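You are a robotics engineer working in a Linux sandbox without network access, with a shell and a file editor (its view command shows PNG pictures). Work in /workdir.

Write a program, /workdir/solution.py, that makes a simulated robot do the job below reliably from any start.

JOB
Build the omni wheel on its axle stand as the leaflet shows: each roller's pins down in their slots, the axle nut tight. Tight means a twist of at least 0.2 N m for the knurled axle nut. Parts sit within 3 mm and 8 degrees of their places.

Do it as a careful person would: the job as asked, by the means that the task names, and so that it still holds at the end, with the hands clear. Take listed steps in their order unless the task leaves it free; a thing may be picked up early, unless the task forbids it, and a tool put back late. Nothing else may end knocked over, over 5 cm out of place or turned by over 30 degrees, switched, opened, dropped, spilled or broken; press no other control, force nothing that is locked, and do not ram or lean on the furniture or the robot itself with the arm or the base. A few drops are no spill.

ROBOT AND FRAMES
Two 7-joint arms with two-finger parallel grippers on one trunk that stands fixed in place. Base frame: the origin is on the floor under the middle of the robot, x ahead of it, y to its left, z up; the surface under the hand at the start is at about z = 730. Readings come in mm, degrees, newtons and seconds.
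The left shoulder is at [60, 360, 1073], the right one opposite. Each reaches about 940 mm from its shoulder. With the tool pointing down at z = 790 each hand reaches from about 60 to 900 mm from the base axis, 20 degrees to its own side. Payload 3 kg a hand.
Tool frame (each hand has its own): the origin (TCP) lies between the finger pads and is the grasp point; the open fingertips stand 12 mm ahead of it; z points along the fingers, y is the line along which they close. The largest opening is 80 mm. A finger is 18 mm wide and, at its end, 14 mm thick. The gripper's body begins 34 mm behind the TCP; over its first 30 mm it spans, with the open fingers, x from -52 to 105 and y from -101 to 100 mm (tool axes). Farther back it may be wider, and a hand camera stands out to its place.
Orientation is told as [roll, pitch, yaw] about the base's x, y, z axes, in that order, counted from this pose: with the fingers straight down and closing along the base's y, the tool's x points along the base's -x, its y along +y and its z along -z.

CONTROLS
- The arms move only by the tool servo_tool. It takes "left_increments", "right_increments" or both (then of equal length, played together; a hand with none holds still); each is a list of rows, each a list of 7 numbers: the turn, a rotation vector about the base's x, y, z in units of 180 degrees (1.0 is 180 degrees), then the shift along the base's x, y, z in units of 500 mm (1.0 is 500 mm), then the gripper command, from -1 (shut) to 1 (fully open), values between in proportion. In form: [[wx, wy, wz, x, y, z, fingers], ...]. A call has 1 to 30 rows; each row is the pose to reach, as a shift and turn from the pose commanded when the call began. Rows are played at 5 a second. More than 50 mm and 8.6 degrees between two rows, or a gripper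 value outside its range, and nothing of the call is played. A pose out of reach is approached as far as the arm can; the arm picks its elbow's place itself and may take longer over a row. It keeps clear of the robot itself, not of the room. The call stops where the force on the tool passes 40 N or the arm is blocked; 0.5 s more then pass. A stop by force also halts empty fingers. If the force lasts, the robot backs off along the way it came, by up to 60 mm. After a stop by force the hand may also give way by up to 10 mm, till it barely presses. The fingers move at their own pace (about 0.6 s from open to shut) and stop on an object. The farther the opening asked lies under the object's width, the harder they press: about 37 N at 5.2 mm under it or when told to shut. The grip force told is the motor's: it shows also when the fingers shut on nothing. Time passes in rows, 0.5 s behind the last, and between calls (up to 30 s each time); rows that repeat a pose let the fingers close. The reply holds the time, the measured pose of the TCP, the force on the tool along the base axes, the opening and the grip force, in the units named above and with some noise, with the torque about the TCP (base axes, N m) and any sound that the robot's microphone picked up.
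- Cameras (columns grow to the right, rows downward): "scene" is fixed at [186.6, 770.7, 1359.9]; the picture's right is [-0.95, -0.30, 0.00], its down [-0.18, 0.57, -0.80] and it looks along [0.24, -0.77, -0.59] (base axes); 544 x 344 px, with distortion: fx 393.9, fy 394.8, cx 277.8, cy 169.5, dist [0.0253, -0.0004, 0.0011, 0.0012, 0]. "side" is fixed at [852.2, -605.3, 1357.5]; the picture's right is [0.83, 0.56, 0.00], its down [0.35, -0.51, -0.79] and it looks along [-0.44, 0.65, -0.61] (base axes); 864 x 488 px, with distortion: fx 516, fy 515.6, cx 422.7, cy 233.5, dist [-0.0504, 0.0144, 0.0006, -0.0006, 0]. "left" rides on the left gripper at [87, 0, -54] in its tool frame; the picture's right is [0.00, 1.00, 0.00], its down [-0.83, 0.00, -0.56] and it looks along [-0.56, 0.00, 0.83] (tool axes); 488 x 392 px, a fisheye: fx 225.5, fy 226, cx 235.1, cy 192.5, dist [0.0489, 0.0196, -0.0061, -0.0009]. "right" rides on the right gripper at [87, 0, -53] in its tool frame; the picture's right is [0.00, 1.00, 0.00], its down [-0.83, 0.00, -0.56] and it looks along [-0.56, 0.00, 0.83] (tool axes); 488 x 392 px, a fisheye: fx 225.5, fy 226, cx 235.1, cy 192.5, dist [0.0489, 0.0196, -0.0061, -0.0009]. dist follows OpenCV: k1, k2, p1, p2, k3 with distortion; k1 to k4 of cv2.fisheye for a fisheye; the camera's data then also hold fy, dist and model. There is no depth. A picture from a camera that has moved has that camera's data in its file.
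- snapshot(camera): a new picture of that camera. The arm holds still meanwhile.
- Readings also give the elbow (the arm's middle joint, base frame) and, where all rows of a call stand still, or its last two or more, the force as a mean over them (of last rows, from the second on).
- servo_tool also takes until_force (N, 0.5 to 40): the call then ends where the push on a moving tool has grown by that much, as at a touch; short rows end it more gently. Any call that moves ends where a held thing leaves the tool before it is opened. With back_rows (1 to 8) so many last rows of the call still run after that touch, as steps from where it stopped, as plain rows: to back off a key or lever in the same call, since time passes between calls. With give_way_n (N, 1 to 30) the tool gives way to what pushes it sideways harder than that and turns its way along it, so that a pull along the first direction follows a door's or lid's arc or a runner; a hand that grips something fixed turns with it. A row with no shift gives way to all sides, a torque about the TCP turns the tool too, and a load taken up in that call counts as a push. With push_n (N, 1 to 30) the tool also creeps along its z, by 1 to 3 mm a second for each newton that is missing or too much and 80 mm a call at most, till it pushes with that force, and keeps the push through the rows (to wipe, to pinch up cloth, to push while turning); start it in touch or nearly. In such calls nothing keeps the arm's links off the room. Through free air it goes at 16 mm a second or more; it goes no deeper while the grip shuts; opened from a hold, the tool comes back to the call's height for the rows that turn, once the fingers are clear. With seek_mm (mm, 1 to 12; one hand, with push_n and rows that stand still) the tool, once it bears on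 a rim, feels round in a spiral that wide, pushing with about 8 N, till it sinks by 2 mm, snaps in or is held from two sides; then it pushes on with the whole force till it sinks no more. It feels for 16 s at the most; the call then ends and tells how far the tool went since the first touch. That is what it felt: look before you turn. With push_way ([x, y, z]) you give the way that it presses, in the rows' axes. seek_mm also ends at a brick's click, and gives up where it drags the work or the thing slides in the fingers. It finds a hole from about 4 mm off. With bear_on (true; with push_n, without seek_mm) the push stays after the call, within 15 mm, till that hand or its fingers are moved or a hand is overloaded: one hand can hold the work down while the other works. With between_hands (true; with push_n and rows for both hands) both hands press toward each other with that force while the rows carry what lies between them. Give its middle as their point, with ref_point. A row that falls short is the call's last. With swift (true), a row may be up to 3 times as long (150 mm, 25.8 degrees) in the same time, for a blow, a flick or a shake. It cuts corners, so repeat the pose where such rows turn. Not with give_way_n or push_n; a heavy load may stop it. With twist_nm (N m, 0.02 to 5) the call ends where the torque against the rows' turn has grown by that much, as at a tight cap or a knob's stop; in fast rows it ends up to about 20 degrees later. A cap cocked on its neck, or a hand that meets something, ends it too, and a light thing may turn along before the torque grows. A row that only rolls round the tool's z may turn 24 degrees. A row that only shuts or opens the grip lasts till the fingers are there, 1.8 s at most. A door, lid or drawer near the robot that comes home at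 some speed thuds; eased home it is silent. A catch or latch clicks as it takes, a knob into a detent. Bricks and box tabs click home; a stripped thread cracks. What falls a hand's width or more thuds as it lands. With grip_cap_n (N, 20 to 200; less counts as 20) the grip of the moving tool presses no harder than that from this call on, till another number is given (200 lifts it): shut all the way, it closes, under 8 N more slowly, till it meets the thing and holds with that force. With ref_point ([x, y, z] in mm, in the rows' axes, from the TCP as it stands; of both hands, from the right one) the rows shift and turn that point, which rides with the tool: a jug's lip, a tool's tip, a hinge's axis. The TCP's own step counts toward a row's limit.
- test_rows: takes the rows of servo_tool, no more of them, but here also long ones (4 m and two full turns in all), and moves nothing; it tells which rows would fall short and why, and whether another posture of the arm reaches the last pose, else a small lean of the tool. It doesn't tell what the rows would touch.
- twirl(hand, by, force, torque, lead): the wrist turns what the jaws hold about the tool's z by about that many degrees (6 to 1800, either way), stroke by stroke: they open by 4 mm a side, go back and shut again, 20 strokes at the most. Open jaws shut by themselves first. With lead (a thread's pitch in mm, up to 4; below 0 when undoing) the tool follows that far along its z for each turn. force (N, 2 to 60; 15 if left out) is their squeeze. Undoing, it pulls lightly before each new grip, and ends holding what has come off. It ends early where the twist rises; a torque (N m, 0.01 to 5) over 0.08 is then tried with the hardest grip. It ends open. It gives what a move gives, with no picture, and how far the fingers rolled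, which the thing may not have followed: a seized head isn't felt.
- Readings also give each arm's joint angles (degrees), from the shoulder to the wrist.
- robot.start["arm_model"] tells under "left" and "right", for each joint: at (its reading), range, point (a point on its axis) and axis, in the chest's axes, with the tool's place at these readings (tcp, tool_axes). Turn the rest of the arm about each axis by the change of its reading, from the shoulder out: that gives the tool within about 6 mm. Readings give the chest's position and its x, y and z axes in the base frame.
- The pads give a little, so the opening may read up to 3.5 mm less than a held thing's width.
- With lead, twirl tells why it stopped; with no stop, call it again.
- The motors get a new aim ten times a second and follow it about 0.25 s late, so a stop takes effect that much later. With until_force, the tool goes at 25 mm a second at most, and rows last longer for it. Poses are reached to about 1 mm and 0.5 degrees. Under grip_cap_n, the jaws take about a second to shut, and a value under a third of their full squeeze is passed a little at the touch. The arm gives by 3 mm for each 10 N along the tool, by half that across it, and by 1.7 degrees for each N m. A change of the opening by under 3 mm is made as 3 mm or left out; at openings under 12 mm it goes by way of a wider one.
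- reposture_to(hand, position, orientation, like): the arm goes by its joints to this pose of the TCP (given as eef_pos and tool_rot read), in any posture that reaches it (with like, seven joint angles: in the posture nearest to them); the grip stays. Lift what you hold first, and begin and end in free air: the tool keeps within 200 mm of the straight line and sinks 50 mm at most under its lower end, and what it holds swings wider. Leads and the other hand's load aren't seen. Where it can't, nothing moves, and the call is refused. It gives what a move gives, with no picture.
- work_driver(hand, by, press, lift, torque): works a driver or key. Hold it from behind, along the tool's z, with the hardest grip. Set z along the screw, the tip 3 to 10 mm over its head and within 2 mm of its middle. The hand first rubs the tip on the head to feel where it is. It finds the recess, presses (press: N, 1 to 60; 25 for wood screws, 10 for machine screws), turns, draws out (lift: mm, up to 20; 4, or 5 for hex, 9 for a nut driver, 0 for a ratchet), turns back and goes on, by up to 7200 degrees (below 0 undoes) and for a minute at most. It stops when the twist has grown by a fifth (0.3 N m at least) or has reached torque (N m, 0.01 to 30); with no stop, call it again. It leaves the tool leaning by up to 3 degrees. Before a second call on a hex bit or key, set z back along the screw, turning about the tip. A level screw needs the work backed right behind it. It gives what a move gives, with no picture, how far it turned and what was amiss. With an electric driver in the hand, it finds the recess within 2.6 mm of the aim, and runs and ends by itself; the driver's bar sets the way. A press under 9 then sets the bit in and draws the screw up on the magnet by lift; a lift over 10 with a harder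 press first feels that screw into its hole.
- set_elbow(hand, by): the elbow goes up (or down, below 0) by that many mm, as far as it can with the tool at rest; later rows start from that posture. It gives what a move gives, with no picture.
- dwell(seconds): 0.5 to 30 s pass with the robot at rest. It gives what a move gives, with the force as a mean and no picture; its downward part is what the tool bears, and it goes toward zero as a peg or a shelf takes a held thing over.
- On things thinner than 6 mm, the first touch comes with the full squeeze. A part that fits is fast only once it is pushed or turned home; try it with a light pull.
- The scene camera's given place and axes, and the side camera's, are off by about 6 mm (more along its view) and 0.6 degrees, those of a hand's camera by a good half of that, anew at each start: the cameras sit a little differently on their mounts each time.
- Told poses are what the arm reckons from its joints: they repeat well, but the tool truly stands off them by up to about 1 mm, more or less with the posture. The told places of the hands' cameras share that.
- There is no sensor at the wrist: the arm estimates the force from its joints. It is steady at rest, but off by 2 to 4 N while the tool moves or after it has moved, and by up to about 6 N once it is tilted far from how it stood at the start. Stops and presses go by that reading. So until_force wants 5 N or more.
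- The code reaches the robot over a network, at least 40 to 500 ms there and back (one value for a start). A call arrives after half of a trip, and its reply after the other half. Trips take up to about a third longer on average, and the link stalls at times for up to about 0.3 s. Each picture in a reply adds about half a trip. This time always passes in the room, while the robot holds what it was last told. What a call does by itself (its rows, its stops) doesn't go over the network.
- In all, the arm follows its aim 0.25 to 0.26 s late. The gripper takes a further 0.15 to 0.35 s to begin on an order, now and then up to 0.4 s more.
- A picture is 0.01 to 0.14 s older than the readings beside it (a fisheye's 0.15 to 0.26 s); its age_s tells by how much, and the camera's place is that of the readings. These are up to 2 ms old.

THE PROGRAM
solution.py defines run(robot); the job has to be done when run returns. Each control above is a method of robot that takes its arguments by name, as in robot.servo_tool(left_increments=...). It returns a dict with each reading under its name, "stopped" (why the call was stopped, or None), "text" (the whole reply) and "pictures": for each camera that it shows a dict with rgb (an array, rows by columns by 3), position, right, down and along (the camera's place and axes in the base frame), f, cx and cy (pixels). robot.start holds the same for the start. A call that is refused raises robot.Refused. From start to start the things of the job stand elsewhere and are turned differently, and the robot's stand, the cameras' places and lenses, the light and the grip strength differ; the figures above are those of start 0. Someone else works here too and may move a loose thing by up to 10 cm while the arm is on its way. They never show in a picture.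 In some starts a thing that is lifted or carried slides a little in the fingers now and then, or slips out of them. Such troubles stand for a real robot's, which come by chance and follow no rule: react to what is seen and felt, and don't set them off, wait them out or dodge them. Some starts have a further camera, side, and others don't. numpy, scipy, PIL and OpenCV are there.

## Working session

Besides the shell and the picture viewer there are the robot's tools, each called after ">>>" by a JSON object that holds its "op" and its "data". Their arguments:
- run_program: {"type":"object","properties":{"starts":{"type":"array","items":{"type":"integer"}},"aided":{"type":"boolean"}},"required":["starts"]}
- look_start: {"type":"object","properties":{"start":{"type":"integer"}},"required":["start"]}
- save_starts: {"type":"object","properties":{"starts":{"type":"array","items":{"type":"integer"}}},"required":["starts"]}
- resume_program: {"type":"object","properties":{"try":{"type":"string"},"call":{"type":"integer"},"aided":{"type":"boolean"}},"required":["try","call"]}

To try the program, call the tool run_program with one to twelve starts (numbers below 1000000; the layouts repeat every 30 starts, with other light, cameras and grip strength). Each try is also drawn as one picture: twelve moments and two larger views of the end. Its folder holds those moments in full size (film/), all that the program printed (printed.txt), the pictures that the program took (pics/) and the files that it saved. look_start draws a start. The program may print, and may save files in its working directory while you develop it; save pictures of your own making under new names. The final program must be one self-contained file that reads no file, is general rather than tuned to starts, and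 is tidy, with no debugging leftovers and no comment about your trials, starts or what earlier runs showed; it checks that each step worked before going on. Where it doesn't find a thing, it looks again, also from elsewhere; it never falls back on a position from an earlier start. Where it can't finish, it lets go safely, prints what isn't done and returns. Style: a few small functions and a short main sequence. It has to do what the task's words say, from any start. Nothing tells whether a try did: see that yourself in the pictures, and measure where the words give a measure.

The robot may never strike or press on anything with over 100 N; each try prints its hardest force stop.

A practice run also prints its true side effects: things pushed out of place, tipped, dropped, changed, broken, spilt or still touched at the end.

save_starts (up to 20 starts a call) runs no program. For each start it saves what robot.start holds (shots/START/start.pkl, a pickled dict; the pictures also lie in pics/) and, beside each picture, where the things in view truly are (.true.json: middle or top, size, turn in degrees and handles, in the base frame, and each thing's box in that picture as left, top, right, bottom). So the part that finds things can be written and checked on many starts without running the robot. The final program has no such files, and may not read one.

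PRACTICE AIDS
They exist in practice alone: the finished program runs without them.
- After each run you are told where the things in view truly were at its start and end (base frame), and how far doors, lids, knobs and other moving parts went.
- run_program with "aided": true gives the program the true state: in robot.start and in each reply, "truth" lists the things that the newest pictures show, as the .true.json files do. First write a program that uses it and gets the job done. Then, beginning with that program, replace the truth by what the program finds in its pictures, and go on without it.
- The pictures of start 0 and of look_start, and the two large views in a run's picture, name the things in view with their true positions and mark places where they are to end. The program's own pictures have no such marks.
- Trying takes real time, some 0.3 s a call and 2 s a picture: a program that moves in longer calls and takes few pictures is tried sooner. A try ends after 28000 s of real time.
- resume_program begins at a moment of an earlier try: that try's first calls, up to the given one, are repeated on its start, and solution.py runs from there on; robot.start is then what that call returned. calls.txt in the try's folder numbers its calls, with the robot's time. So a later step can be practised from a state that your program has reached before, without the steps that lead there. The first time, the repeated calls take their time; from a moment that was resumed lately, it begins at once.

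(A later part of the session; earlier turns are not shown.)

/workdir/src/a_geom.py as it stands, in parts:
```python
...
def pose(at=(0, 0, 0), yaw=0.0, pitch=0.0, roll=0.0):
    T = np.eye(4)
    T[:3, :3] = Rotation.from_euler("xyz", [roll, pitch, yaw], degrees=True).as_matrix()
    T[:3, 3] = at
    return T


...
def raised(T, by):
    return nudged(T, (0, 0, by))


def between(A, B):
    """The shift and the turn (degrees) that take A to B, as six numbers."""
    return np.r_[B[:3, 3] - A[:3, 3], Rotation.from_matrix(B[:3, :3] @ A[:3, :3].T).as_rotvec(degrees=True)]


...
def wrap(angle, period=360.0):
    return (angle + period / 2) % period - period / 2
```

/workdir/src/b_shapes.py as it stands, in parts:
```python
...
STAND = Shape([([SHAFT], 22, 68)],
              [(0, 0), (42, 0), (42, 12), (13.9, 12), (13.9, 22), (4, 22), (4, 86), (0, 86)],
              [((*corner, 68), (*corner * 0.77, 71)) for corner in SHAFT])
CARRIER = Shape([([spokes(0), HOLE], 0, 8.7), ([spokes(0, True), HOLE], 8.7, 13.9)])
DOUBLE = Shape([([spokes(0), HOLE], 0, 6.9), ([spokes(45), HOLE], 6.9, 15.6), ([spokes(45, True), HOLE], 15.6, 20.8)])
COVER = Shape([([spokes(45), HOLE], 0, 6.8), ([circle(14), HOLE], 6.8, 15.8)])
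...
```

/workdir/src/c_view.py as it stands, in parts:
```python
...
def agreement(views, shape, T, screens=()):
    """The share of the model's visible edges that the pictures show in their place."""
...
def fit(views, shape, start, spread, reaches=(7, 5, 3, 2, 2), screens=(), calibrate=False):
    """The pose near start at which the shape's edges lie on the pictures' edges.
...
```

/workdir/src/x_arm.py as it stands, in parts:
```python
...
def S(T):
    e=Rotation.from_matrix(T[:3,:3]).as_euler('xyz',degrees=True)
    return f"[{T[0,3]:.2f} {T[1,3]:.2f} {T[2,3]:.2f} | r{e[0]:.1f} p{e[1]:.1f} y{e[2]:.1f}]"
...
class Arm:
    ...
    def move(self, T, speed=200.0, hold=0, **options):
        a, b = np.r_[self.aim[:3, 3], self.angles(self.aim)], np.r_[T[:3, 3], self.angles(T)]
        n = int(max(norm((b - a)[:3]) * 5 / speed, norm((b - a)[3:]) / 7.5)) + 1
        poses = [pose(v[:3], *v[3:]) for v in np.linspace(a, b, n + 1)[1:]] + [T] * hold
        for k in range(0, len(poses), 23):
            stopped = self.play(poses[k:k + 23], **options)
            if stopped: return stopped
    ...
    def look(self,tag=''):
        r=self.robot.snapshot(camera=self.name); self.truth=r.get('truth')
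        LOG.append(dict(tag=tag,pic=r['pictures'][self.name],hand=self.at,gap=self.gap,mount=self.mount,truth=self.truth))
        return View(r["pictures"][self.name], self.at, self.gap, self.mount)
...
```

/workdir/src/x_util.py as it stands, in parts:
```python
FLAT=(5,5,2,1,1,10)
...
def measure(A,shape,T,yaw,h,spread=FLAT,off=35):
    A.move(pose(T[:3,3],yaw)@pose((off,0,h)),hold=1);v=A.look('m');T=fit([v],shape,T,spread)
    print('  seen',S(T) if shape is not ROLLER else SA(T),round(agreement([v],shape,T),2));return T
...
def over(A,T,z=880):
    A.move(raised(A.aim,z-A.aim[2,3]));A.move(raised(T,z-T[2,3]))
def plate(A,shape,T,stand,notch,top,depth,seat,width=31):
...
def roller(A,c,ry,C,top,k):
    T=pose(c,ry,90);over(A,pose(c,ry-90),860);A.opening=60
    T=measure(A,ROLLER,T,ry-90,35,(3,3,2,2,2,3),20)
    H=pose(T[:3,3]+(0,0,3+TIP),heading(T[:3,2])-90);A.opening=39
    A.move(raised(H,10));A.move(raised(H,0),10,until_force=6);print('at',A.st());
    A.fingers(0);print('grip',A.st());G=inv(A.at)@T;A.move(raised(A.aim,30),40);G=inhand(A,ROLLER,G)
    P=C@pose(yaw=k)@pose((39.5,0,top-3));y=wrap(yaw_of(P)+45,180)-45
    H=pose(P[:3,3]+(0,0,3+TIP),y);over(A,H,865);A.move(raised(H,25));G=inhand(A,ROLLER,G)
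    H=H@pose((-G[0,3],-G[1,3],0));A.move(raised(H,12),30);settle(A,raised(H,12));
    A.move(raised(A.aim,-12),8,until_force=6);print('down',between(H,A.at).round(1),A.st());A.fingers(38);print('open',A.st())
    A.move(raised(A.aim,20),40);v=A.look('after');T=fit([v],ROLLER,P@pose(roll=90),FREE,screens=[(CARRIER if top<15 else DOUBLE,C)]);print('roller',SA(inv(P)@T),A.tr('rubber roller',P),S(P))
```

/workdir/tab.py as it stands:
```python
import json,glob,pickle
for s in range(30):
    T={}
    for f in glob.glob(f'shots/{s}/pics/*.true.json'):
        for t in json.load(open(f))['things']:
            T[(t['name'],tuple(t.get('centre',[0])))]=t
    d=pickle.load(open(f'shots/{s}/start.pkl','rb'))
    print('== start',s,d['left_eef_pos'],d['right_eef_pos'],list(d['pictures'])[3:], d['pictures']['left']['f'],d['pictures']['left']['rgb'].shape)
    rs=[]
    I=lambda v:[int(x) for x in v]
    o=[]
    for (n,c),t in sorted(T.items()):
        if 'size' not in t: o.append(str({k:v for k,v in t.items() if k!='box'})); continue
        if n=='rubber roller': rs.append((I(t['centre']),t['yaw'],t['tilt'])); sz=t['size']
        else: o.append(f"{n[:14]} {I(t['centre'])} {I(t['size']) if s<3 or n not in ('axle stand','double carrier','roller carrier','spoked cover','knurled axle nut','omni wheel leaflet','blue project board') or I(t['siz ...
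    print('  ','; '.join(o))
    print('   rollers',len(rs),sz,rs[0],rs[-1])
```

View /workdir/start0/pics/000_side.png

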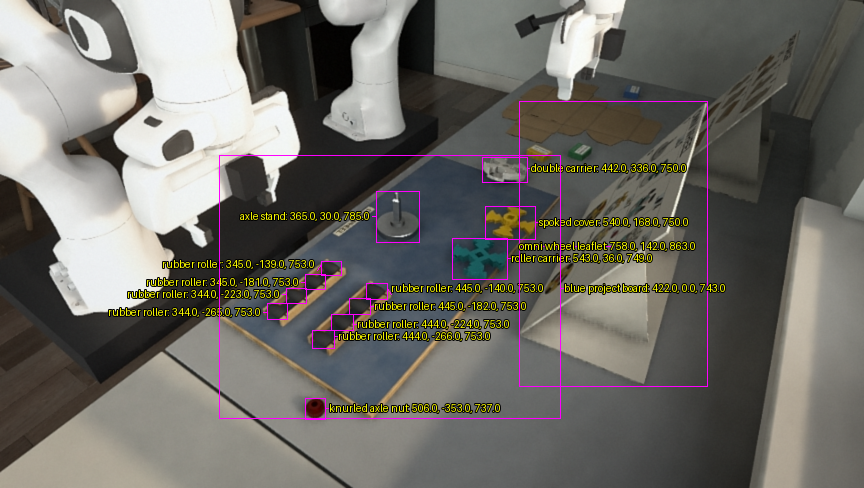

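```bash
cd /workdir && ls runs/010_start6 runs/009_start6 && tail -5 runs/009_start6/calls.txt runs/010_start6/calls.txt | cut -c1-250; tail -12 runs/010_start6/printed.txt | cut -c1-250; python3 tab.py | cut -c1-420
```

```text
runs/009_start6:
calls.txt
film
film.png
pics
printed.txt
solution.py
views.pkl

runs/010_start6:
calls.txt
film
film.png
pics
printed.txt
solution.py
views.pkl
roller [3.85 1.27 2.91 | tilt 92.2 head -89.6] [] [443.60 40.42 790.33 | r-0.1 p1.5 y75.6]
  seen [475.38 275.60 741.72 | r0.2 p-0.1 y49.7] 0.87
   settle 3 [ 0.42 -0.7  -0.12 -0.1  -0.01  0.02]
[474.90 275.10 762.00 | r-0.1 p0.0 y4.7] err [-1.  -0.2 -0.  -0.1 -0.   0. ] F [ 2.5 -1.9 -1.9] Tz -0.09 gap 41.9 gf 0.0 t 347.2
grip [475.50 274.80 761.90 | r0.0 p0.0 y4.7] err [-0.4 -0.5 -0.1  0.   0.   0. ] F [ 1.6 -1.7 -1.3] Tz -0.2 gap 26.9 gf 21.8 t 349.2
  held [0.55 0.38 -20.20 | r0.2 p-0.2 y45.1] 0.85 gap 26.9
  held [0.40 0.51 -20.37 | r0.2 p-0.1 y44.9] 0.88 gap 26.9
   settle 1 [ 0.03  0.12 -0.17  0.19  0.14 -0.03]
[435.20 -0.20 817.30 | r-0.1 p0.1 y-15.3] err [-0.7 -0.7 -0.5  0.2  0.1 -0. ] F [ 0.6 -0.5 -1. ] Tz -0.03 gap 26.9 gf 22.1 t 360.4
[435.60 0.10 813.40 | r-0.1 p0.1 y-15.3] err [-0.3 -0.4 -0.1  0.2  0.1 -0. ] F [ 1.3  0.5 -0.2] Tz -0.18 gap 26.9 gf 22.0 t 361.6
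open [435.40 0.00 813.50 | r-0.1 p0.1 y-15.3] err [-0.5 -0.5  0.   0.2  0.1 -0. ] F [ 1.9  1.1 -0.1] Tz -0.07 gap 37.8 gf 0.0 t 363.4
  seen [433.99 1.76 789.16 | r0.4 p2.4 y118.6] 0.29
== start 0 [624.5, 157.7, 1059.4] [402.4, -328.0, 1008.8] ['side'] 225.5 (392, 488, 3)
   axle stand [365, 30, 785] [84, 84, 86] y15 t0; blue project b [422, 0, 743] [640, 320, 26] y-91 t0; double carrier [442, 336, 750] [97, 97, 21] y-45 t11; knurled axle n [506, -353, 737] [26, 26, 15] y58 t180; omni wheel lea [758, 142, 863] [420, 193, 265] y-86 t0; roller carrier [543, 36, 749] [92, 92, 14] y-116 t0; spoked cover [540, 168, 750] [97, 97, 16] y-172 t0
   rollers 8 [20.0, 43.0, 20.0] ([344, -265, 753], -91.0, 11) ([445, -140, 753], -91.0, 11)
== start 1 [624.7, 172.6, 1066.6] [490.2, -379.3, 1025.5] ['side'] 225.5 (392, 488, 3)
   axle stand [466, -21, 785] [84, 84, 86] y-31 t0; blue project b [594, 9, 743] [640, 320, 26] y-90 t0; double carrier [670, 296, 752] [97, 97, 21] y53 t0; knurled axle n [606, -350, 737] [26, 26, 15] y-54 t0; omni wheel lea [913, -61, 863] [420, 193, 265] y-91 t0; roller carrier [496, 293, 749] [92, 92, 14] y76 t0; servo horn pac [620, 470, 738] [50, 36, 17] y-12 t0; spoked cover [697, 138, 750] [97, 97, 16] y53 t0
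   rollers 8 [20.0, 43.0, 20.0] ([517, -257, 753], -90.0, 11) ([618, -131, 753], -90.0, 11)
== start 2 [394.2, 388.2, 1006.8] [663.0, -17.2, 1079.7] ['side'] 225.5 (392, 488, 3)
   axle stand [343, 326, 785] [84, 84, 86] y10 t0; {'name': 'brown mailer right inner wall', 'centre': [447.0, 666.0, 731.0], 'handles': [[447.0, 643.0, 731.0]], 'moves': 'turns', 'axis': [-1.0, 0.0, 0.0], 'pivot': [447.0, 697.0, 731.0], 'now': 0.0, 'shut_open': [90.0, 0.0]}; double carrier [478, 400, 752] [97, 97, 21] y-170 t0; knurled axle n [635, 181, 749] [26, 26, 15] y-147 t0; omni wheel lea [791, 221, 863] [420
   rollers 8 [20.0, 43.0, 20.0] ([402, -178, 753], -90.0, 11) ([503, -52, 753], -90.0, 11)
== start 3 [568.6, 285.1, 1063.0] [564.1, -208.5, 1094.2] ['side'] 225.5 (392, 488, 3)
   axle stand [286, 54, 785]  y-162 t0; blue project b [433, 89, 743]  y-91 t0; double carrier [418, 431, 749]  y-74 t10; knurled axle n [422, 18, 749]  y-21 t0; omni wheel lea [778, 73, 863]  y-93 t0; roller carrier [344, 184, 749]  y-91 t0; servo horn pac [470, 570, 738] [50, 36, 17] y-12 t0; spoked cover [564, 146, 750]  y-102 t0
   rollers 8 [20.0, 43.0, 20.0] ([351, -175, 753], -91.0, 11) ([454, -52, 753], -91.0, 11)
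== start 4 [613.3, 252.0, 992.2] [562.5, -271.4, 988.7] ['side'] 225.5 (392, 488, 3)
   axle stand [583, 54, 785]  y148 t0; blue project b [521, 48, 743]  y-91 t0; double carrier [577, 358, 752]  y162 t0; knurled axle n [492, -122, 749]  y78 t0; omni wheel lea [867, 138, 863]  y-85 t0; roller carrier [431, 87, 749]  y164 t0; servo horn pac [570, 570, 738] [50, 36, 17] y-12 t0; spoked cover [442, 322, 750]  y89 t0
   rollers 8 [20.0, 43.0, 20.0] ([440, -216, 753], -91.0, 11) ([543, -93, 753], -91.0, 11)
== start 5 [608.5, 140.0, 1036.5] [511.0, -371.5, 1065.6] ['side'] 225.5 (392, 488, 3)
   axle stand [653, -169, 785]  y-38 t0; blue project b [522, 16, 743]  y-90 t0; double carrier [578, 294, 752]  y-89 t0; knurled axle n [680, -46, 749]  y45 t0; omni wheel lea [874, 100, 863]  y-84 t0; roller carrier [390, -43, 749]  y15 t0; spoked cover [581, 116, 750]  y22 t0
   rollers 8 [20.0, 43.0, 20.0] ([448, -167, 753], -90.0, 11) ([549, -208, 753], -90.0, 11)
== start 6 [633.5, 140.1, 1026.1] [574.7, -280.0, 989.0] ['side'] 225.5 (392, 488, 3)
   axle stand [437, 3, 785]  y120 t0; blue project b [524, -24, 743]  y-88 t0; double carrier [620, 236, 752]  y178 t0; knurled axle n [437, -111, 749]  y150 t0; omni wheel lea [849, -51, 863]  y-99 t0; roller carrier [383, 133, 749]  y3 t0; servo horn pac [570, 420, 738] [50, 36, 17] y-12 t0; spoked cover [475, 275, 750]  y50 t0
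   rollers 8 [20.0, 43.0, 20.0] ([453, -167, 753], -88.0, 11) ([557, -290, 753], -88.0, 11)
== start 7 [482.1, 198.6, 1077.3] [628.5, -180.6, 998.3] ['side'] 225.5 (392, 488, 3)
   axle stand [493, 64, 785]  y-42 t0; blue project b [527, 107, 743]  y-92 t0; double carrier [600, 418, 752]  y-122 t0; knurled axle n [604, 122, 749]  y25 t0; omni wheel lea [822, 56, 863]  y-88 t0; roller carrier [520, 220, 749]  y-162 t0; spoked cover [647, 212, 750]  y-82 t0
   rollers 8 [20.0, 43.0, 20.0] ([445, -157, 753], -92.0, 11) ([548, -34, 753], -92.0, 11)
== start 8 [457.0, 260.6, 990.6] [583.5, -175.8, 1082.6] ['side'] 225.5 (392, 488, 3)
   axle stand [599, 26, 785]  y161 t0; blue project b [502, 83, 743]  y-88 t0; double carrier [411, 404, 752]  y66 t14; knurled axle n [400, 22, 749]  y160 t0; omni wheel lea [833, 116, 863]  y-81 t0; roller carrier [443, 246, 749]  y1 t0; servo horn pac [520, 570, 738] [50, 36, 17] y-12 t0; spoked cover [611, 272, 750]  y172 t0
   rollers 8 [20.0, 43.0, 20.0] ([432, -60, 753], -88.0, 11) ([536, -182, 753], -88.0, 11)
== start 9 [485.1, 375.0, 1024.7] [508.6, -113.0, 1041.5] ['side'] 225.5 (392, 488, 3)
   axle stand [614, 275, 785]  y137 t0; blue project b [490, 82, 743]  y-91 t0; boxed gyro boa [600, 635, 738] [54, 38, 17] y-96 t0; double carrier [584, 89, 752]  y-90 t0; knurled axle n [337, -10, 749]  y116 t0; roller carrier [490, 352, 749]  y9 t0; servo horn pac [520, 570, 738] [50, 36, 17] y-12 t0; spoked cover [384, 209, 750]  y-143 t0
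   rollers 8 [20.0, 43.0, 20.0] ([411, -183, 753], -91.0, 11) ([513, -58, 753], -91.0, 11)
== start 10 [494.2, 223.2, 1004.7] [608.3, -262.6, 993.4] ['side'] 225.5 (392, 488, 3)
   axle stand [384, -12, 785]  y2 t0; blue project b [425, 51, 743]  y-87 t0; double carrier [428, 333, 752]  y-45 t0; knurled axle n [471, 141, 749]  y-119 t0; omni wheel lea [771, 125, 863]  y-89 t0; roller carrier [282, 104, 749]  y58 t0; servo horn pac [470, 520, 738] [50, 36, 17] y-12 t0; spoked cover [563, 72, 750]  y-96 t0
   rollers 8 [20.0, 43.0, 20.0] ([357, -93, 753], -87.0, 11) ([462, -214, 753], -87.0, 11)
== start 11 [629.6, 258.2, 1012.4] [629.9, -253.8, 1077.6] ['side'] 225.5 (392, 488, 3)
   axle stand [589, -125, 785]  y-94 t0; blue project b [470, 121, 743]  y-91 t0; double carrier [460, 418, 752]  y48 t0; knurled axle n [299, 241, 743]  y89 t90; omni wheel lea [813, 180, 863]  y-97 t0; roller carrier [470, 272, 749]  y41 t0; spoked cover [605, 197, 750]  y13 t0
   rollers 8 [20.0, 43.0, 20.0] ([390, -144, 753], -91.0, 11) ([493, -20, 753], -91.0, 11)
== start 12 [646.6, 241.6, 988.7] [488.1, -274.0, 1032.3] ['side'] 225.5 (392, 488, 3)
   axle stand [498, 15, 785]  y42 t0; blue project b [466, 20, 743]  y-89 t0; double carrier [373, 242, 752]  y-64 t0; knurled axle n [646, 68, 737]  y71 t0; omni wheel lea [831, 54, 863]  y-101 t0; roller carrier [360, 51, 749]  y-39 t0; servo horn pac [520, 520, 738] [50, 36, 17] y-12 t0; spoked cover [541, 209, 750]  y117 t0
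   rollers 8 [20.0, 43.0, 20.0] ([393, -164, 753], -89.0, 11) ([494, -205, 753], -89.0, 11)
== start 13 [446.3, 277.3, 1022.9] [573.5, -166.0, 1072.8] ['side'] 225.5 (392, 488, 3)
   axle stand [511, 99, 785]  y67 t0; blue project b [569, 65, 743]  y-91 t0; double carrier [464, 242, 752]  y109 t0; knurled axle n [426, 0, 749]  y-176 t0; roller carrier [704, 67, 749]  y-109 t0; servo horn pac [620, 520, 738] [50, 36, 17] y-12 t0; spoked cover [709, 264, 750]  y15 t0
   rollers 8 [20.0, 43.0, 20.0] ([489, -200, 753], -91.0, 11) ([591, -76, 753], -91.0, 11)
== start 14 [406.5, 59.9, 1078.4] [497.8, -352.3, 1000.8] ['side'] 225.5 (392, 488, 3)
   axle stand [694, -138, 785]  y-21 t0; blue project b [565, -28, 743]  y-89 t0; double carrier [530, 318, 748]  y-85 t10; knurled axle n [643, -386, 737]  y-178 t0; roller carrier [417, 141, 749]  y-87 t0; spoked cover [689, 181, 750]  y101 t0
   rollers 8 [20.0, 43.0, 20.0] ([492, -169, 753], -89.0, 11) ([594, -294, 753], -89.0, 11)
== start 15 [485.4, 8.9, 1092.1] [358.4, -387.3, 1026.2] ['side'] 225.5 (392, 488, 3)
   axle stand [712, -270, 785]  y88 t0; blue project b [572, -62, 743]  y-91 t0; double carrier [652, 140, 752]  y95 t0; knurled axle n [536, -389, 743]  y-6 t68; roller carrier [654, -52, 749]  y-102 t0; spoked cover [488, -41, 750]  y-96 t0
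   rollers 8 [20.0, 43.0, 20.0] ([493, -327, 753], -91.0, 11) ([595, -202, 753], -91.0, 11)
== start 16 [584.4, 205.4, 998.0] [629.2, -198.1, 1014.2] ['side'] 225.5 (392, 488, 3)
   axle stand [408, 133, 785]  y-179 t0; blue project b [483, 138, 743]  y-94 t0; double carrier [516, 386, 752]  y50 t0; knurled axle n [399, -235, 737]  y-90 t0; omni wheel lea [817, 81, 863]  y-86 t0; roller carrier [348, 253, 749]  y-171 t0; spoked cover [580, 180, 750]  y-154 t0
   rollers 8 [20.0, 43.0, 20.0] ([390, -122, 753], -94.0, 11) ([498, -3, 753], -94.0, 11)
== start 17 [459.7, 242.8, 1040.2] [607.2, -180.1, 1018.2] ['side'] 225.5 (392, 488, 3)
   axle stand [545, 86, 785]  y167 t0; blue project b [485, 72, 743]  y-91 t0; double carrier [461, 407, 750]  y135 t11; knurled axle n [635, -64, 749]  y-9 t0; omni wheel lea [800, 109, 863]  y-85 t0; roller carrier [378, 183, 749]  y28 t0; servo horn pac [520, 520, 738] [50, 36, 17] y-12 t0; spoked cover [524, 228, 750]  y-172 t0
   rollers 8 [20.0, 43.0, 20.0] ([407, -193, 753], -91.0, 11) ([508, -68, 753], -91.0, 11)
== start 18 [507.0, 222.5, 991.8] [624.0, -135.8, 1075.4] ['side'] 225.5 (392, 488, 3)
   axle stand [560, 52, 785]  y29 t0; blue project b [576, 104, 743]  y-90 t0; double carrier [694, 109, 752]  y-105 t0; knurled axle n [406, 142, 741]  y124 t31; omni wheel lea [912, 150, 863]  y-103 t0; roller carrier [603, 395, 749]  y-159 t0; spoked cover [443, 290, 750]  y-134 t0
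   rollers 8 [20.0, 43.0, 20.0] ([499, -162, 753], -90.0, 11) ([600, -37, 753], -90.0, 11)
== start 19 [541.8, 157.9, 1094.5] [537.6, -332.1, 990.1] ['side'] 225.5 (392, 488, 3)
   axle stand [340, 67, 785]  y-110 t0; blue project b [441, 89, 743]  y-89 t0; double carrier [377, 417, 751]  y104 t13; knurled axle n [273, -60, 740]  y-92 t23; omni wheel lea [762, 24, 863]  y-98 t0; red plug [584, -660, 735] [15, 11, 37] y90 t90; roller carrier [297, 269, 749]  y63 t0; spoked cover [565, -10, 750]  y7 t0
   rollers 8 [20.0, 43.0, 20.0] ([368, -52, 753], -89.0, 11) ([470, -135, 753], -89.0, 11)
== start 20 [571.3, 305.0, 1037.0] [495.1, -183.4, 1093.7] ['side'] 225.5 (392, 488, 3)
   axle stand [294, 102, 785]  y-172 t0; blue project b [427, 140, 743]  y-91 t0; double carrier [519, 306, 752]  y-152 t0; knurled axle n [500, -117, 749]  y14 t0; omni wheel lea [708, 131, 863]  y-90 t0; roller carrier [363, 253, 749]  y173 t0; servo horn pac [470, 570, 738] [50, 36, 17] y-12 t0; spoked cover [503, 152, 750]  y-174 t0
   rollers 8 [20.0, 43.0, 20.0] ([349, -125, 753], -91.0, 11) ([451, 0, 753], -91.0, 11)
== start 21 [474.9, 206.5, 1049.4] [626.1, -159.1, 1004.3] ['side'] 225.5 (392, 488, 3)
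   axle stand [460, 81, 785]  y77 t0; blue project b [431, 89, 743]  y-90 t0; double carrier [363, 408, 752]  y-26 t0; knurled axle n [578, 139, 749]  y-100 t0; omni wheel lea [742, 156, 863]  y-86 t0; roller carrier [327, 75, 749]  y-46 t0; servo horn pac [470, 520, 738] [50, 36, 17] y-12 t0; spoked cover [396, 225, 750]  y-53 t0
   rollers 8 [20.0, 43.0, 20.0] ([355, -177, 753], -90.0, 11) ([455, -51, 753], -90.0, 11)
== start 22 [461.8, 225.6, 989.9] [647.5, -186.4, 1002.1] ['side'] 225.5 (392, 488, 3)
   axle stand [421, 23, 785]  y-107 t0; blue project b [430, 53, 743]  y-87 t0; double carrier [356, 297, 752]  y91 t0; knurled axle n [358, 159, 749]  y-155 t0; omni wheel lea [738, 110, 863]  y-95 t0; roller carrier [292, 51, 749]  y-174 t0; servo horn pac [470, 470, 738] [50, 36, 17] y-12 t0; spoked cover [530, 165, 750]  y124 t0
   rollers 8 [20.0, 43.0, 20.0] ([361, -91, 753], -87.0, 11) ([466, -212, 753], -87.0, 11)
== start 23 [599.5, 334.1, 1051.5] [527.1, -150.5, 1012.6] ['side'] 225.5 (392, 488, 3)
   axle stand [359, 42, 785]  y-32 t0; blue project b [427, 99, 743]  y-91 t0; double carrier [557, 210, 752]  y-93 t0; knurled axle n [344, 145, 749]  y-146 t0; omni wheel lea [760, 210, 863]  y-100 t0; roller carrier [355, 236, 749]  y-83 t0; servo horn pac [470, 620, 738] [50, 36, 17] y-12 t0; spoked cover [511, 65, 750]  y-96 t0
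   rollers 8 [20.0, 43.0, 20.0] ([345, -165, 753], -91.0, 11) ([448, -42, 753], -91.0, 11)
== start 24 [529.8, 219.3, 1059.5] [520.7, -251.5, 1009.2] ['side'] 225.5 (392, 488, 3)
   axle stand [266, -27, 785]  y-94 t0; blue project b [418, 20, 743]  y-90 t0; double carrier [417, 365, 748]  y81 t10; knurled axle n [377, 244, 749]  y-14 t0; omni wheel lea [735, 17, 863]  y-90 t0; roller carrier [540, 245, 749]  y-3 t0; servo horn pac [470, 470, 738] [50, 36, 17] y-12 t0; spoked cover [554, -42, 750]  y-171 t0
   rollers 8 [20.0, 43.0, 20.0] ([343, -163, 753], -90.0, 11) ([444, -204, 753], -90.0, 11)
== start 25 [665.6, 195.7, 1077.1] [585.6, -343.3, 1045.6] ['side'] 225.5 (392, 488, 3)
   axle stand [390, -25, 785]  y-6 t0; blue project b [518, 3, 743]  y-90 t0; double carrier [544, 329, 751]  y70 t13; knurled axle n [653, -133, 749]  y-21 t0; omni wheel lea [872, -63, 863]  y-90 t0; roller carrier [583, -31, 749]  y12 t0; servo horn pac [570, 470, 738] [50, 36, 17] y-12 t0; spoked cover [642, 160, 750]  y171 t0
   rollers 8 [20.0, 43.0, 20.0] ([444, -180, 753], -90.0, 11) ([545, -221, 753], -90.0, 11)
== start 26 [572.0, 249.8, 1040.5] [522.0, -250.3, 1087.5] ['side'] 225.5 (392, 488, 3)
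   axle stand [600, 51, 785]  y175 t0; blue project b [584, 78, 743]  y-90 t0; double carrier [546, 419, 749]  y-85 t10; knurled axle n [474, -4, 749]  y166 t0; omni wheel lea [891, 136, 863]  y-83 t0; roller carrier [470, 230, 749]  y17 t0; servo horn pac [620, 520, 738] [50, 36, 17] y-12 t0; spoked cover [651, 286, 750]  y-111 t0
   rollers 8 [20.0, 43.0, 20.0] ([507, -188, 753], -90.0, 11) ([608, -63, 753], -90.0, 11)
== start 27 [543.8, 31.1, 1046.5] [532.6, -371.5, 1061.7] ['side'] 225.5 (392, 488, 3)
   axle stand [562, -2, 785]  y163 t0; blue project b [427, -62, 743]  y-92 t0; double carrier [482, 210, 752]  y105 t0; knurled axle n [553, -250, 749]  y-68 t0; omni wheel lea [775, -57, 863]  y-100 t0; roller carrier [301, 50, 749]  y-168 t0; spoked cover [295, -87, 750]  y-102 t0
   rollers 8 [20.0, 43.0, 20.0] ([342, -325, 753], -92.0, 11) ([447, -203, 753], -92.0, 11)
== start 28 [620.2, 210.7, 986.9] [549.8, -398.8, 1021.0] ['side'] 225.5 (392, 488, 3)
   axle stand [396, -6, 785]  y102 t0; blue project b [427, 49, 743]  y-91 t0; double carrier [467, 391, 749]  y-53 t10; knurled axle n [266, -159, 749]  y125 t0; omni wheel lea [756, 193, 863]  y-88 t0; red plug [584, -610, 735] [15, 11, 37] y90 t90; roller carrier [326, 156, 749]  y-15 t0; spoked cover [539, 133, 750]  y-25 t0
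   rollers 8 [20.0, 43.0, 20.0] ([346, -215, 753], -91.0, 11) ([449, -92, 753], -91.0, 11)
== start 29 [557.7, 400.9, 1048.0] [680.9, -154.2, 1060.2] ['side'] 225.5 (392, 488, 3)
   axle stand [511, 156, 785]  y143 t0; blue project b [574, 165, 743]  y-91 t0; {'name': 'brown mailer right inner wall', 'centre': [547.0, 666.0, 731.0], 'handles': [[547.0, 643.0, 731.0]], 'moves': 'turns', 'axis': [-1.0, 0.0, 0.0], 'pivot': [547.0, 697.0, 731.0], 'now': 0.0, 'shut_open': [90.0, 0.0]}; double carrier [530, 461, 752]  y17 t0; knurled axle n [429, 45, 749]  y-126 t0; roller carrier [646, 165, 749]  
   rollers 8 [20.0, 43.0, 20.0] ([493, -100, 753], -91.0, 11) ([596, 24, 753], -91.0, 11)tail: option used in invalid context -- 5
```

```bash
cd /workdir && cut -c1-170 runs/010_start6/printed.txt | grep -v "^   settle\|^open\|^at " | head -70; wc -l runs/010_start6/calls.txt; head -5 runs/010_start6/calls.txt | cut -c1-200
```

```text
[383.77 132.64 741.41 | r0.0 p0.0 y3.0] [ 1.48  0.2  -1.27  0.16  0.17  0.11] 0.8172959685325623
[436.37 0.75 741.79 | r-0.1 p-0.5 y119.9] 0.04039440304040909
[383.90 132.30 758.30 | r-0.1 p-0.1 y3.0] err [ 0.1 -0.3 -0.1 -0.1 -0.1  0. ] F [ 0.3 -0.5  0.3] Tz -0.05 gap 41.9 gf 0.0 t 37.0
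grip [383.90 132.40 758.30 | r-0.1 p-0.1 y3.0] err [ 0.1 -0.2 -0.1 -0.1 -0.1  0. ] F [ 0.7 -1.4  1. ] Tz -0.02 gap 30.7 gf 21.9 t 39.1
  held [-0.37 0.14 -16.75 | r0.3 p0.0 y-0.0] 0.87 gap 30.7
  held [0.01 0.12 -19.87 | r0.3 p-0.3 y-0.1] 0.84 gap 30.7
[436.50 0.50 822.70 | r-0.5 p0.1 y29.9] err [-0.1 -0.3  0.  -0.1 -0.2 -0.1] F [ 1.2  0.4 -2.2] Tz -0.12 gap 30.7 gf 21.8 t 54.6
[436.50 0.40 795.50 | r-0.5 p0.2 y29.9] err [-0.1 -0.4 -0.3 -0.1 -0.2 -0.1] F [ 0.6 -0.1  0.1] Tz -0.2 gap 30.7 gf 21.2 t 57.2
  seen [435.70 0.47 758.40 | r1.0 p0.5 y119.7] 0.22
  seen [454.01 -166.61 753.20 | tilt 90.2 head 2.0] 0.69
grip [453.80 -167.10 768.50 | r0.0 p-0.1 y-87.9] err [-0.2 -0.5  0.3 -0.1 -0.   0.1] F [ 1.   0.  -0.3] Tz -0.09 gap 31.0 gf 22.1 t 74.4
  held [-0.02 -0.15 -14.94 | tilt 89.9 head 89.6] 0.97 gap 31.0
  held [0.40 0.66 -15.66 | tilt 90.1 head 89.0] 0.9 gap 31.0
down [ 0.2  0.1  0.2  0.  -0.2 -0.1] [415.70 35.10 784.10 | r0.2 p-0.1 y-60.4] err [-0.  -0.5  0.2  0.  -0.2 -0.1] F [-0.9  1.5  1.2] Tz -0.04 gap 31.0 gf 21.5 t 86.0
roller [0.13 0.85 2.03 | tilt 85.2 head -87.3] [([416.0, 34.0, 752.0], -60.0, 55)] [416.26 34.97 768.94 | r1.0 p0.5 y119.7]
  seen [455.23 -208.43 753.00 | tilt 90.0 head 2.2] 0.7
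grip [455.50 -209.00 768.40 | r-0.2 p-0.1 y-87.7] err [ 0.3 -0.6  0.4 -0.1  0.2  0.1] F [1.1 2.1 1.3] Tz -0.05 gap 31.0 gf 21.3 t 99.5
  held [-0.28 -0.37 -15.75 | tilt 89.4 head 89.8] 0.96 gap 31.0
  held [1.06 -0.12 -16.12 | tilt 89.5 head 89.6] 0.94 gap 31.0
down [ 0.9  0.   0.2  0.   0.1 -0.1] [401.40 -19.30 785.20 | r0.1 p0.1 y29.5] err [ 0.4 -0.7  0.2  0.   0.1 -0.1] F [-0.5 -1.3 -3.1] Tz -0.1 gap 31.0 gf 22.3 t 116.1
roller [0.72 -0.74 1.29 | tilt 92.1 head -91.5] [([402.0, -20.0, 752.0], 30.0, 11)] [401.48 -18.89 769.95 | r0.5 p-1.0 y-150.4]
  seen [456.50 -250.34 752.70 | tilt 89.7 head 2.8] 0.67
   STOP stopped in row 1 (left hand): the force on the tool passed its limit at 40 N (the readings [456.10 -250.80 768.50 | r-0.2 p0.0 y-87.5] err [-0.4 -0.5  0.8 -0.   0
grip [456.10 -250.80 768.50 | r-0.2 p0.0 y-87.5] err [0. 0. 0. 0. 0. 0.] F [1.5 0.3 2.4] Tz -0.01 gap 34.6 gf 0.1 t 131.3
   STOP stopped in row 4 (left hand): the held thing left the tool; the commanded pose is now the  [456.40 -250.90 795.20 | r-0.2 p-0.1 y-87.4] err [ 0.3 -0.1 -3.3 -0.1 -
  held [-0.31 0.25 -15.10 | tilt 89.7 head 90.7] 0.22 gap 0.0
  held [-1.14 -1.95 -15.10 | tilt 89.1 head 90.2] 0.14 gap 0.0
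down [-0.6  0.   0.2  0.2 -0.1 -0.3] [457.00 -33.70 784.80 | r0.2 p0.1 y-60.6] err [-0.3  0.   0.2  0.2 -0.1 -0.3] F [ 1.6 -0.7 -0.1] Tz -0.12 gap 0.0 gf 15.4 t 146.0
roller [-0.84 -1.01 -2.20 | tilt 85.5 head -87.8] [] [455.35 -33.68 769.65 | r-1.0 p-0.5 y-60.3]
  seen [457.65 -292.80 752.54 | tilt 89.9 head 2.3] 0.74
   STOP stopped in row 6 (left hand): the force on the tool changed by as much as was asked; the c [458.10 -293.00 768.50 | r0.0 p-0.1 y-87.9] err [ 0.5 -0.2  1.  -0.1 -0
grip [458.10 -293.00 768.50 | r-0.1 p-0.1 y-87.9] err [ 0.   0.   0.  -0.   0.1 -0. ] F [ 1.   0.2 -0.3] Tz -0.12 gap 31.0 gf 22.1 t 160.0
  held [0.32 0.12 -15.58 | tilt 89.8 head 90.0] 1.0 gap 31.0
  held [1.36 -0.17 -16.37 | tilt 89.9 head 89.9] 1.0 gap 31.0
down [ 0.1 -0.1 -0.4  0.   0.1 -0. ] [469.00 19.60 783.20 | r0.1 p0.1 y29.6] err [-0.3  0.4 -0.4  0.   0.1 -0. ] F [ 1.5 -0.1 -0.7] Tz -0.01 gap 31.0 gf 22.1 t 176.7
roller [0.04 -2.05 -0.26 | tilt 90.3 head -89.6] [([470.0, 20.0, 752.0], 30.0, 35)] [470.13 20.18 768.63 | r-0.5 p1.0 y29.6]
  seen [620.75 236.40 741.55 | r-0.3 p-0.1 y177.7] 0.84
[620.60 236.60 764.60 | r-0.1 p0.1 y42.8] err [-0.3  0.3  0.2 -0.1  0.   0.1] F [ 1.2  0.5 -0.6] Tz -0.1 gap 41.9 gf 0.1 t 192.4
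grip [620.50 236.50 764.60 | r0.0 p0.1 y42.8] err [-0.4  0.2  0.2 -0.1  0.1  0.1] F [ 1.6  0.6 -1.4] Tz -0.09 gap 30.7 gf 21.7 t 194.5
  held [0.12 -0.24 -22.83 | r-0.3 p0.0 y135.0] 0.79 gap 30.7
  held [-0.43 -0.07 -22.87 | r-0.3 p0.0 y134.9] 0.82 gap 30.7
[435.80 0.90 820.30 | r-0.1 p0.5 y-15.0] err [-0.4  0.4  0.   0.1  0.3  0.3] F [ 1.4 -0.7 -0.6] Tz -0.14 gap 30.7 gf 22.1 t 204.8
[435.80 0.20 795.40 | r-0.1 p0.5 y-15.0] err [-0.4 -0.3  0.2  0.1  0.3  0.3] F [-0.5 -1.9  0. ] Tz 0.06 gap 30.7 gf 21.8 t 207.3
  seen [433.71 1.71 773.58 | r1.0 p1.1 y120.6] 0.2
  seen [553.60 -163.27 753.05 | tilt 90.1 head 1.9] 0.7
   STOP stopped in row 6 (left hand): the force on the tool changed by as much as was asked; the c [553.10 -162.90 768.50 | r-0.1 p0.0 y-87.7] err [-0.5  0.4  0.4 -0.   0
grip [553.10 -162.80 768.60 | r-0.1 p-0.1 y-87.7] err [ 0.   0.1  0.1 -0.1 -0.   0. ] F [0.2 0.6 2.6] Tz -0.05 gap 31.0 gf 21.5 t 224.9
  held [0.48 0.35 -15.46 | tilt 89.5 head 89.5] 0.91 gap 31.0
  held [1.90 0.37 -16.21 | tilt 89.9 head 89.2] 0.96 gap 31.0
down [ 0.1 -0.1  0.3  0.3 -0.1 -0.4] [393.70 12.00 806.60 | r0.3 p0.0 y-14.8] err [ 0.5 -0.5  0.3  0.3 -0.1 -0.4] F [ 2.1 -0.3  1.4] Tz -0.15 gap 31.0 gf 21.7 t 238.4
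roller [0.77 -2.25 -3.02 | tilt 93.0 head -91.1] [([396.0, 12.0, 774.0], -17.0, 32)] [395.53 11.98 791.32 | r1.5 p0.1 y165.6]
  seen [555.15 -205.55 752.98 | tilt 90.1 head 2.2] 0.69
grip [555.30 -206.30 768.80 | r0.3 p0.1 y-88.2] err [ 0.2 -0.8  0.8  0.1 -0.3 -0.4] F [2.  1.1 2.8] Tz -0.17 gap 31.0 gf 22.3 t 252.2
  held [-0.33 0.07 -15.61 | tilt 90.2 head 90.5] 0.91 gap 31.0
  held [0.08 -0.29 -16.48 | tilt 90.6 head 90.6] 0.97 gap 31.0
down [ 0.6 -0.2  0.4  0.3 -0.2 -0. ] [424.90 -36.30 807.80 | r0.1 p0.3 y-104.4] err [ 1.  -0.5  0.4  0.3 -0.2 -0. ] F [ 0.6  1.6 -0.2] Tz -0.24 gap 31.0 gf 21.9 t 268.1
roller [-1.90 0.42 4.88 | tilt 91.5 head -92.2] [([424.0, -36.0, 778.0], -105.0, 9)] [424.00 -36.08 792.42 | r0.1 p-1.5 y-104.4]
  seen [556.44 -247.52 752.73 | tilt 89.7 head 2.2] 0.69
grip [556.70 -247.70 768.50 | r-0.1 p0.0 y-87.8] err [ 0.3 -0.2  0.8 -0.   0.1  0. ] F [-2.2 -0.9  1.8] Tz 0.01 gap 31.0 gf 21.7 t 282.0
  held [0.14 0.30 -16.00 | tilt 89.2 head 89.7] 0.97 gap 31.0
  held [1.28 0.75 -16.45 | tilt 89.2 head 89.8] 0.93 gap 31.0
down [-0.1  0.1  0.1 -0.1  0.  -0. ] [470.50 -7.90 806.50 | r-0.1 p0.0 y-14.4] err [ 0.7  0.3  0.1 -0.1  0.  -0. ] F [ 2.8 -0.5 -1.4] Tz -0.24 gap 31.0 gf 22.4 t 297.6
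roller [1.36 -1.47 0.92 | tilt 91.9 head -90.4] [([472.0, -8.0, 778.0], -26.0, 76)] [472.06 -7.63 791.43 | r-1.5 p-0.1 y-14.4]
   STOP None [552.80 -278.60 860.70 | r0.0 p0.0 y-85.8] err [-4.4 11.4  0.7  0.   0.   2.2] F [ 0.3  1.6 -0.8] Tz -0.06 gap 38.1 gf 0.0 t 305.1 !left hand out of reach, a
   STOP None [552.70 -279.70 855.30 | r0.1 p-0.1 y-85.7] err [-5.2 30.3 67.3 -0.1 -0.1  2.3] F [ 3.  -0.1 -0.8] Tz -0.17 gap 60.2 gf 0.1 t 306.6 !left hand out of reach, 
  seen [557.92 -289.67 752.82 | tilt 89.8 head 2.6] 0.77
   STOP None [552.50 -280.70 836.60 | r0.3 p-0.3 y-86.3] err [-5.4  9.  58.8 -0.3 -0.3  1.1] F [ 0.5 -0.4 -1.2] Tz -0.09 gap 39.0 gf 0.0 t 308.6 !left hand out of reach, 
   STOP None [552.70 -280.20 822.90 | r0.3 p-0.4 y-86.3] err [-3.4  6.4 31.5 -0.3 -0.2  0.7] F [ 0.  -0.3 -1.3] Tz -0.06 gap 39.0 gf 0.1 t 311.2 !left hand out of reach, 
   STOP None [552.70 -279.70 818.90 | r0.4 p-0.4 y-86.8] err [-5.2 10.  51.1 -0.4 -0.4  0.6] F [ 0.2 -0.3 -2.1] Tz -0.06 gap 39.0 gf 0.0 t 312.2 !left hand out of reach, 
grip [552.70 -279.70 818.80 | r0.4 p-0.4 y-86.8] err [ 0.   0.  -0.1  0.   0.   0. ] F [ 0.2 -0.3 -2. ] Tz -0.06 gap 0.0 gf 16.7 t 313.8
261 runs/010_start6/calls.txt
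1 2.7 s servo_tool
2 4.2 s servo_tool
3 6.5 s servo_tool
4 11.1 s servo_tool
5 11.3 s snapshot
```

View /workdir/runs/010_start6/film.png

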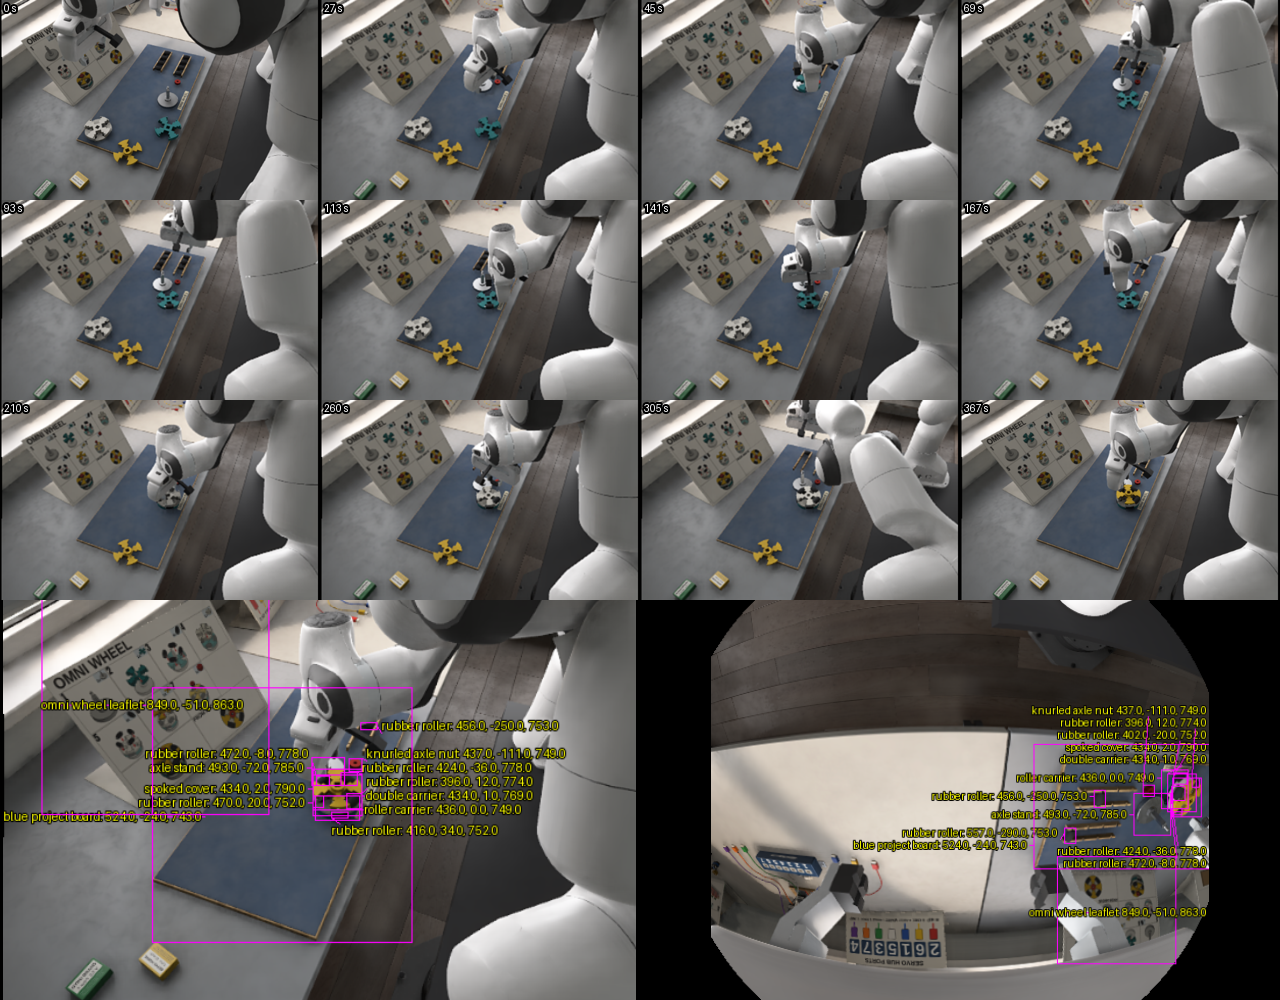

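```bash
cd /workdir && cat > exp.py <<'EOF'
def truth(robot):
    D={}
    for cam in ('scene','side'):
        for t in robot.snapshot(camera=cam)['truth']:
            D.setdefault(t['name'],{})[tuple(t['centre'])]=t
    return {k:list(v.values()) for k,v in D.items()}
def at(t,z=742): return pose((*t['centre'][:2],z),t['yaw'])
def main(robot):
    L=Arm(robot,'left');R=Arm(robot,'right')
    R.move(pose((300,-560,1050)))
    W=truth(robot)
    T=at(W['roller carrier'][0]);over(L,pose(T[:3,3]),900);vs=[]
    T=at(truth(robot)['roller carrier'][0])
    for y,h in((-130,50),(-50,90),(30,45)):
        L.move(pose(T[:3,3],y)@pose((35,0,h+14)),hold=1);vs.append(L.look('cal'))
    T=fit(vs,CARRIER,T,FLAT,(9,7,5,3,2,2),calibrate=True);print(S(T),between(np.eye(4),L.mount).round(2),agreement(vs,CARRIER,T))
    St=at(W['axle stand'][0]);over(L,pose(St[:3,3]));vs=[]
    St=at(truth(robot)['axle stand'][0])
    for y in(-60,-15,20):
        L.move(pose(St[:3,3],y)@pose((10,0,104)),hold=1);vs.append(L.look('stand'))
    St=fit(vs,STAND,St,FLAT);print(S(St),agreement(vs,STAND,St))
    over(L,pose(T[:3,3]))
    plate(L,CARRIER,T,St,0,14,9,22)
    C=measure(L,CARRIER,raised(St,22),0,85)
    rs=sorted(W['rubber roller'],key=lambda t:t['centre'][0]);print(len(rs))
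    for k in range(4):
        roller(L,rs[k]['centre'],wrap(rs[k]['yaw']+90,180),C,13.9,90*k)
    T=at(W['double carrier'][0]);over(L,pose(T[:3,3]));T=measure(L,DOUBLE,T,0,65)
    St=raised(C,-22)
    plate(L,DOUBLE,T,St,45,20.8,10,35.9)
    C=measure(L,DOUBLE,raised(St,35.9),0,75,off=20)
    for k in range(4):
        roller(L,rs[k+4]['centre'],wrap(rs[k]['yaw']+90,180),C,20.8,45+90*k)
    T=at(W['spoked cover'][0]);over(L,pose(T[:3,3]));T=measure(L,COVER,T,0,65)
    plate(L,COVER,T,St,45,15.8,7.5,56.7)
    C=measure(L,COVER,raised(St,56.7),0,60,off=20)
EOF
sed -i 's/H=pose(T\[:3,3\]+(0,0,3+TIP),heading/H=pose((*T[:2,3],753+3.9+TIP),heading/' src/x_util.py
cat > mk.sh <<'EOF'
cat src/a_geom.py src/b_shapes.py src/c_view.py src/x_arm.py src/x_util.py exp.py > solution.py
EOF
sh mk.sh
```

```text
(no output)
```

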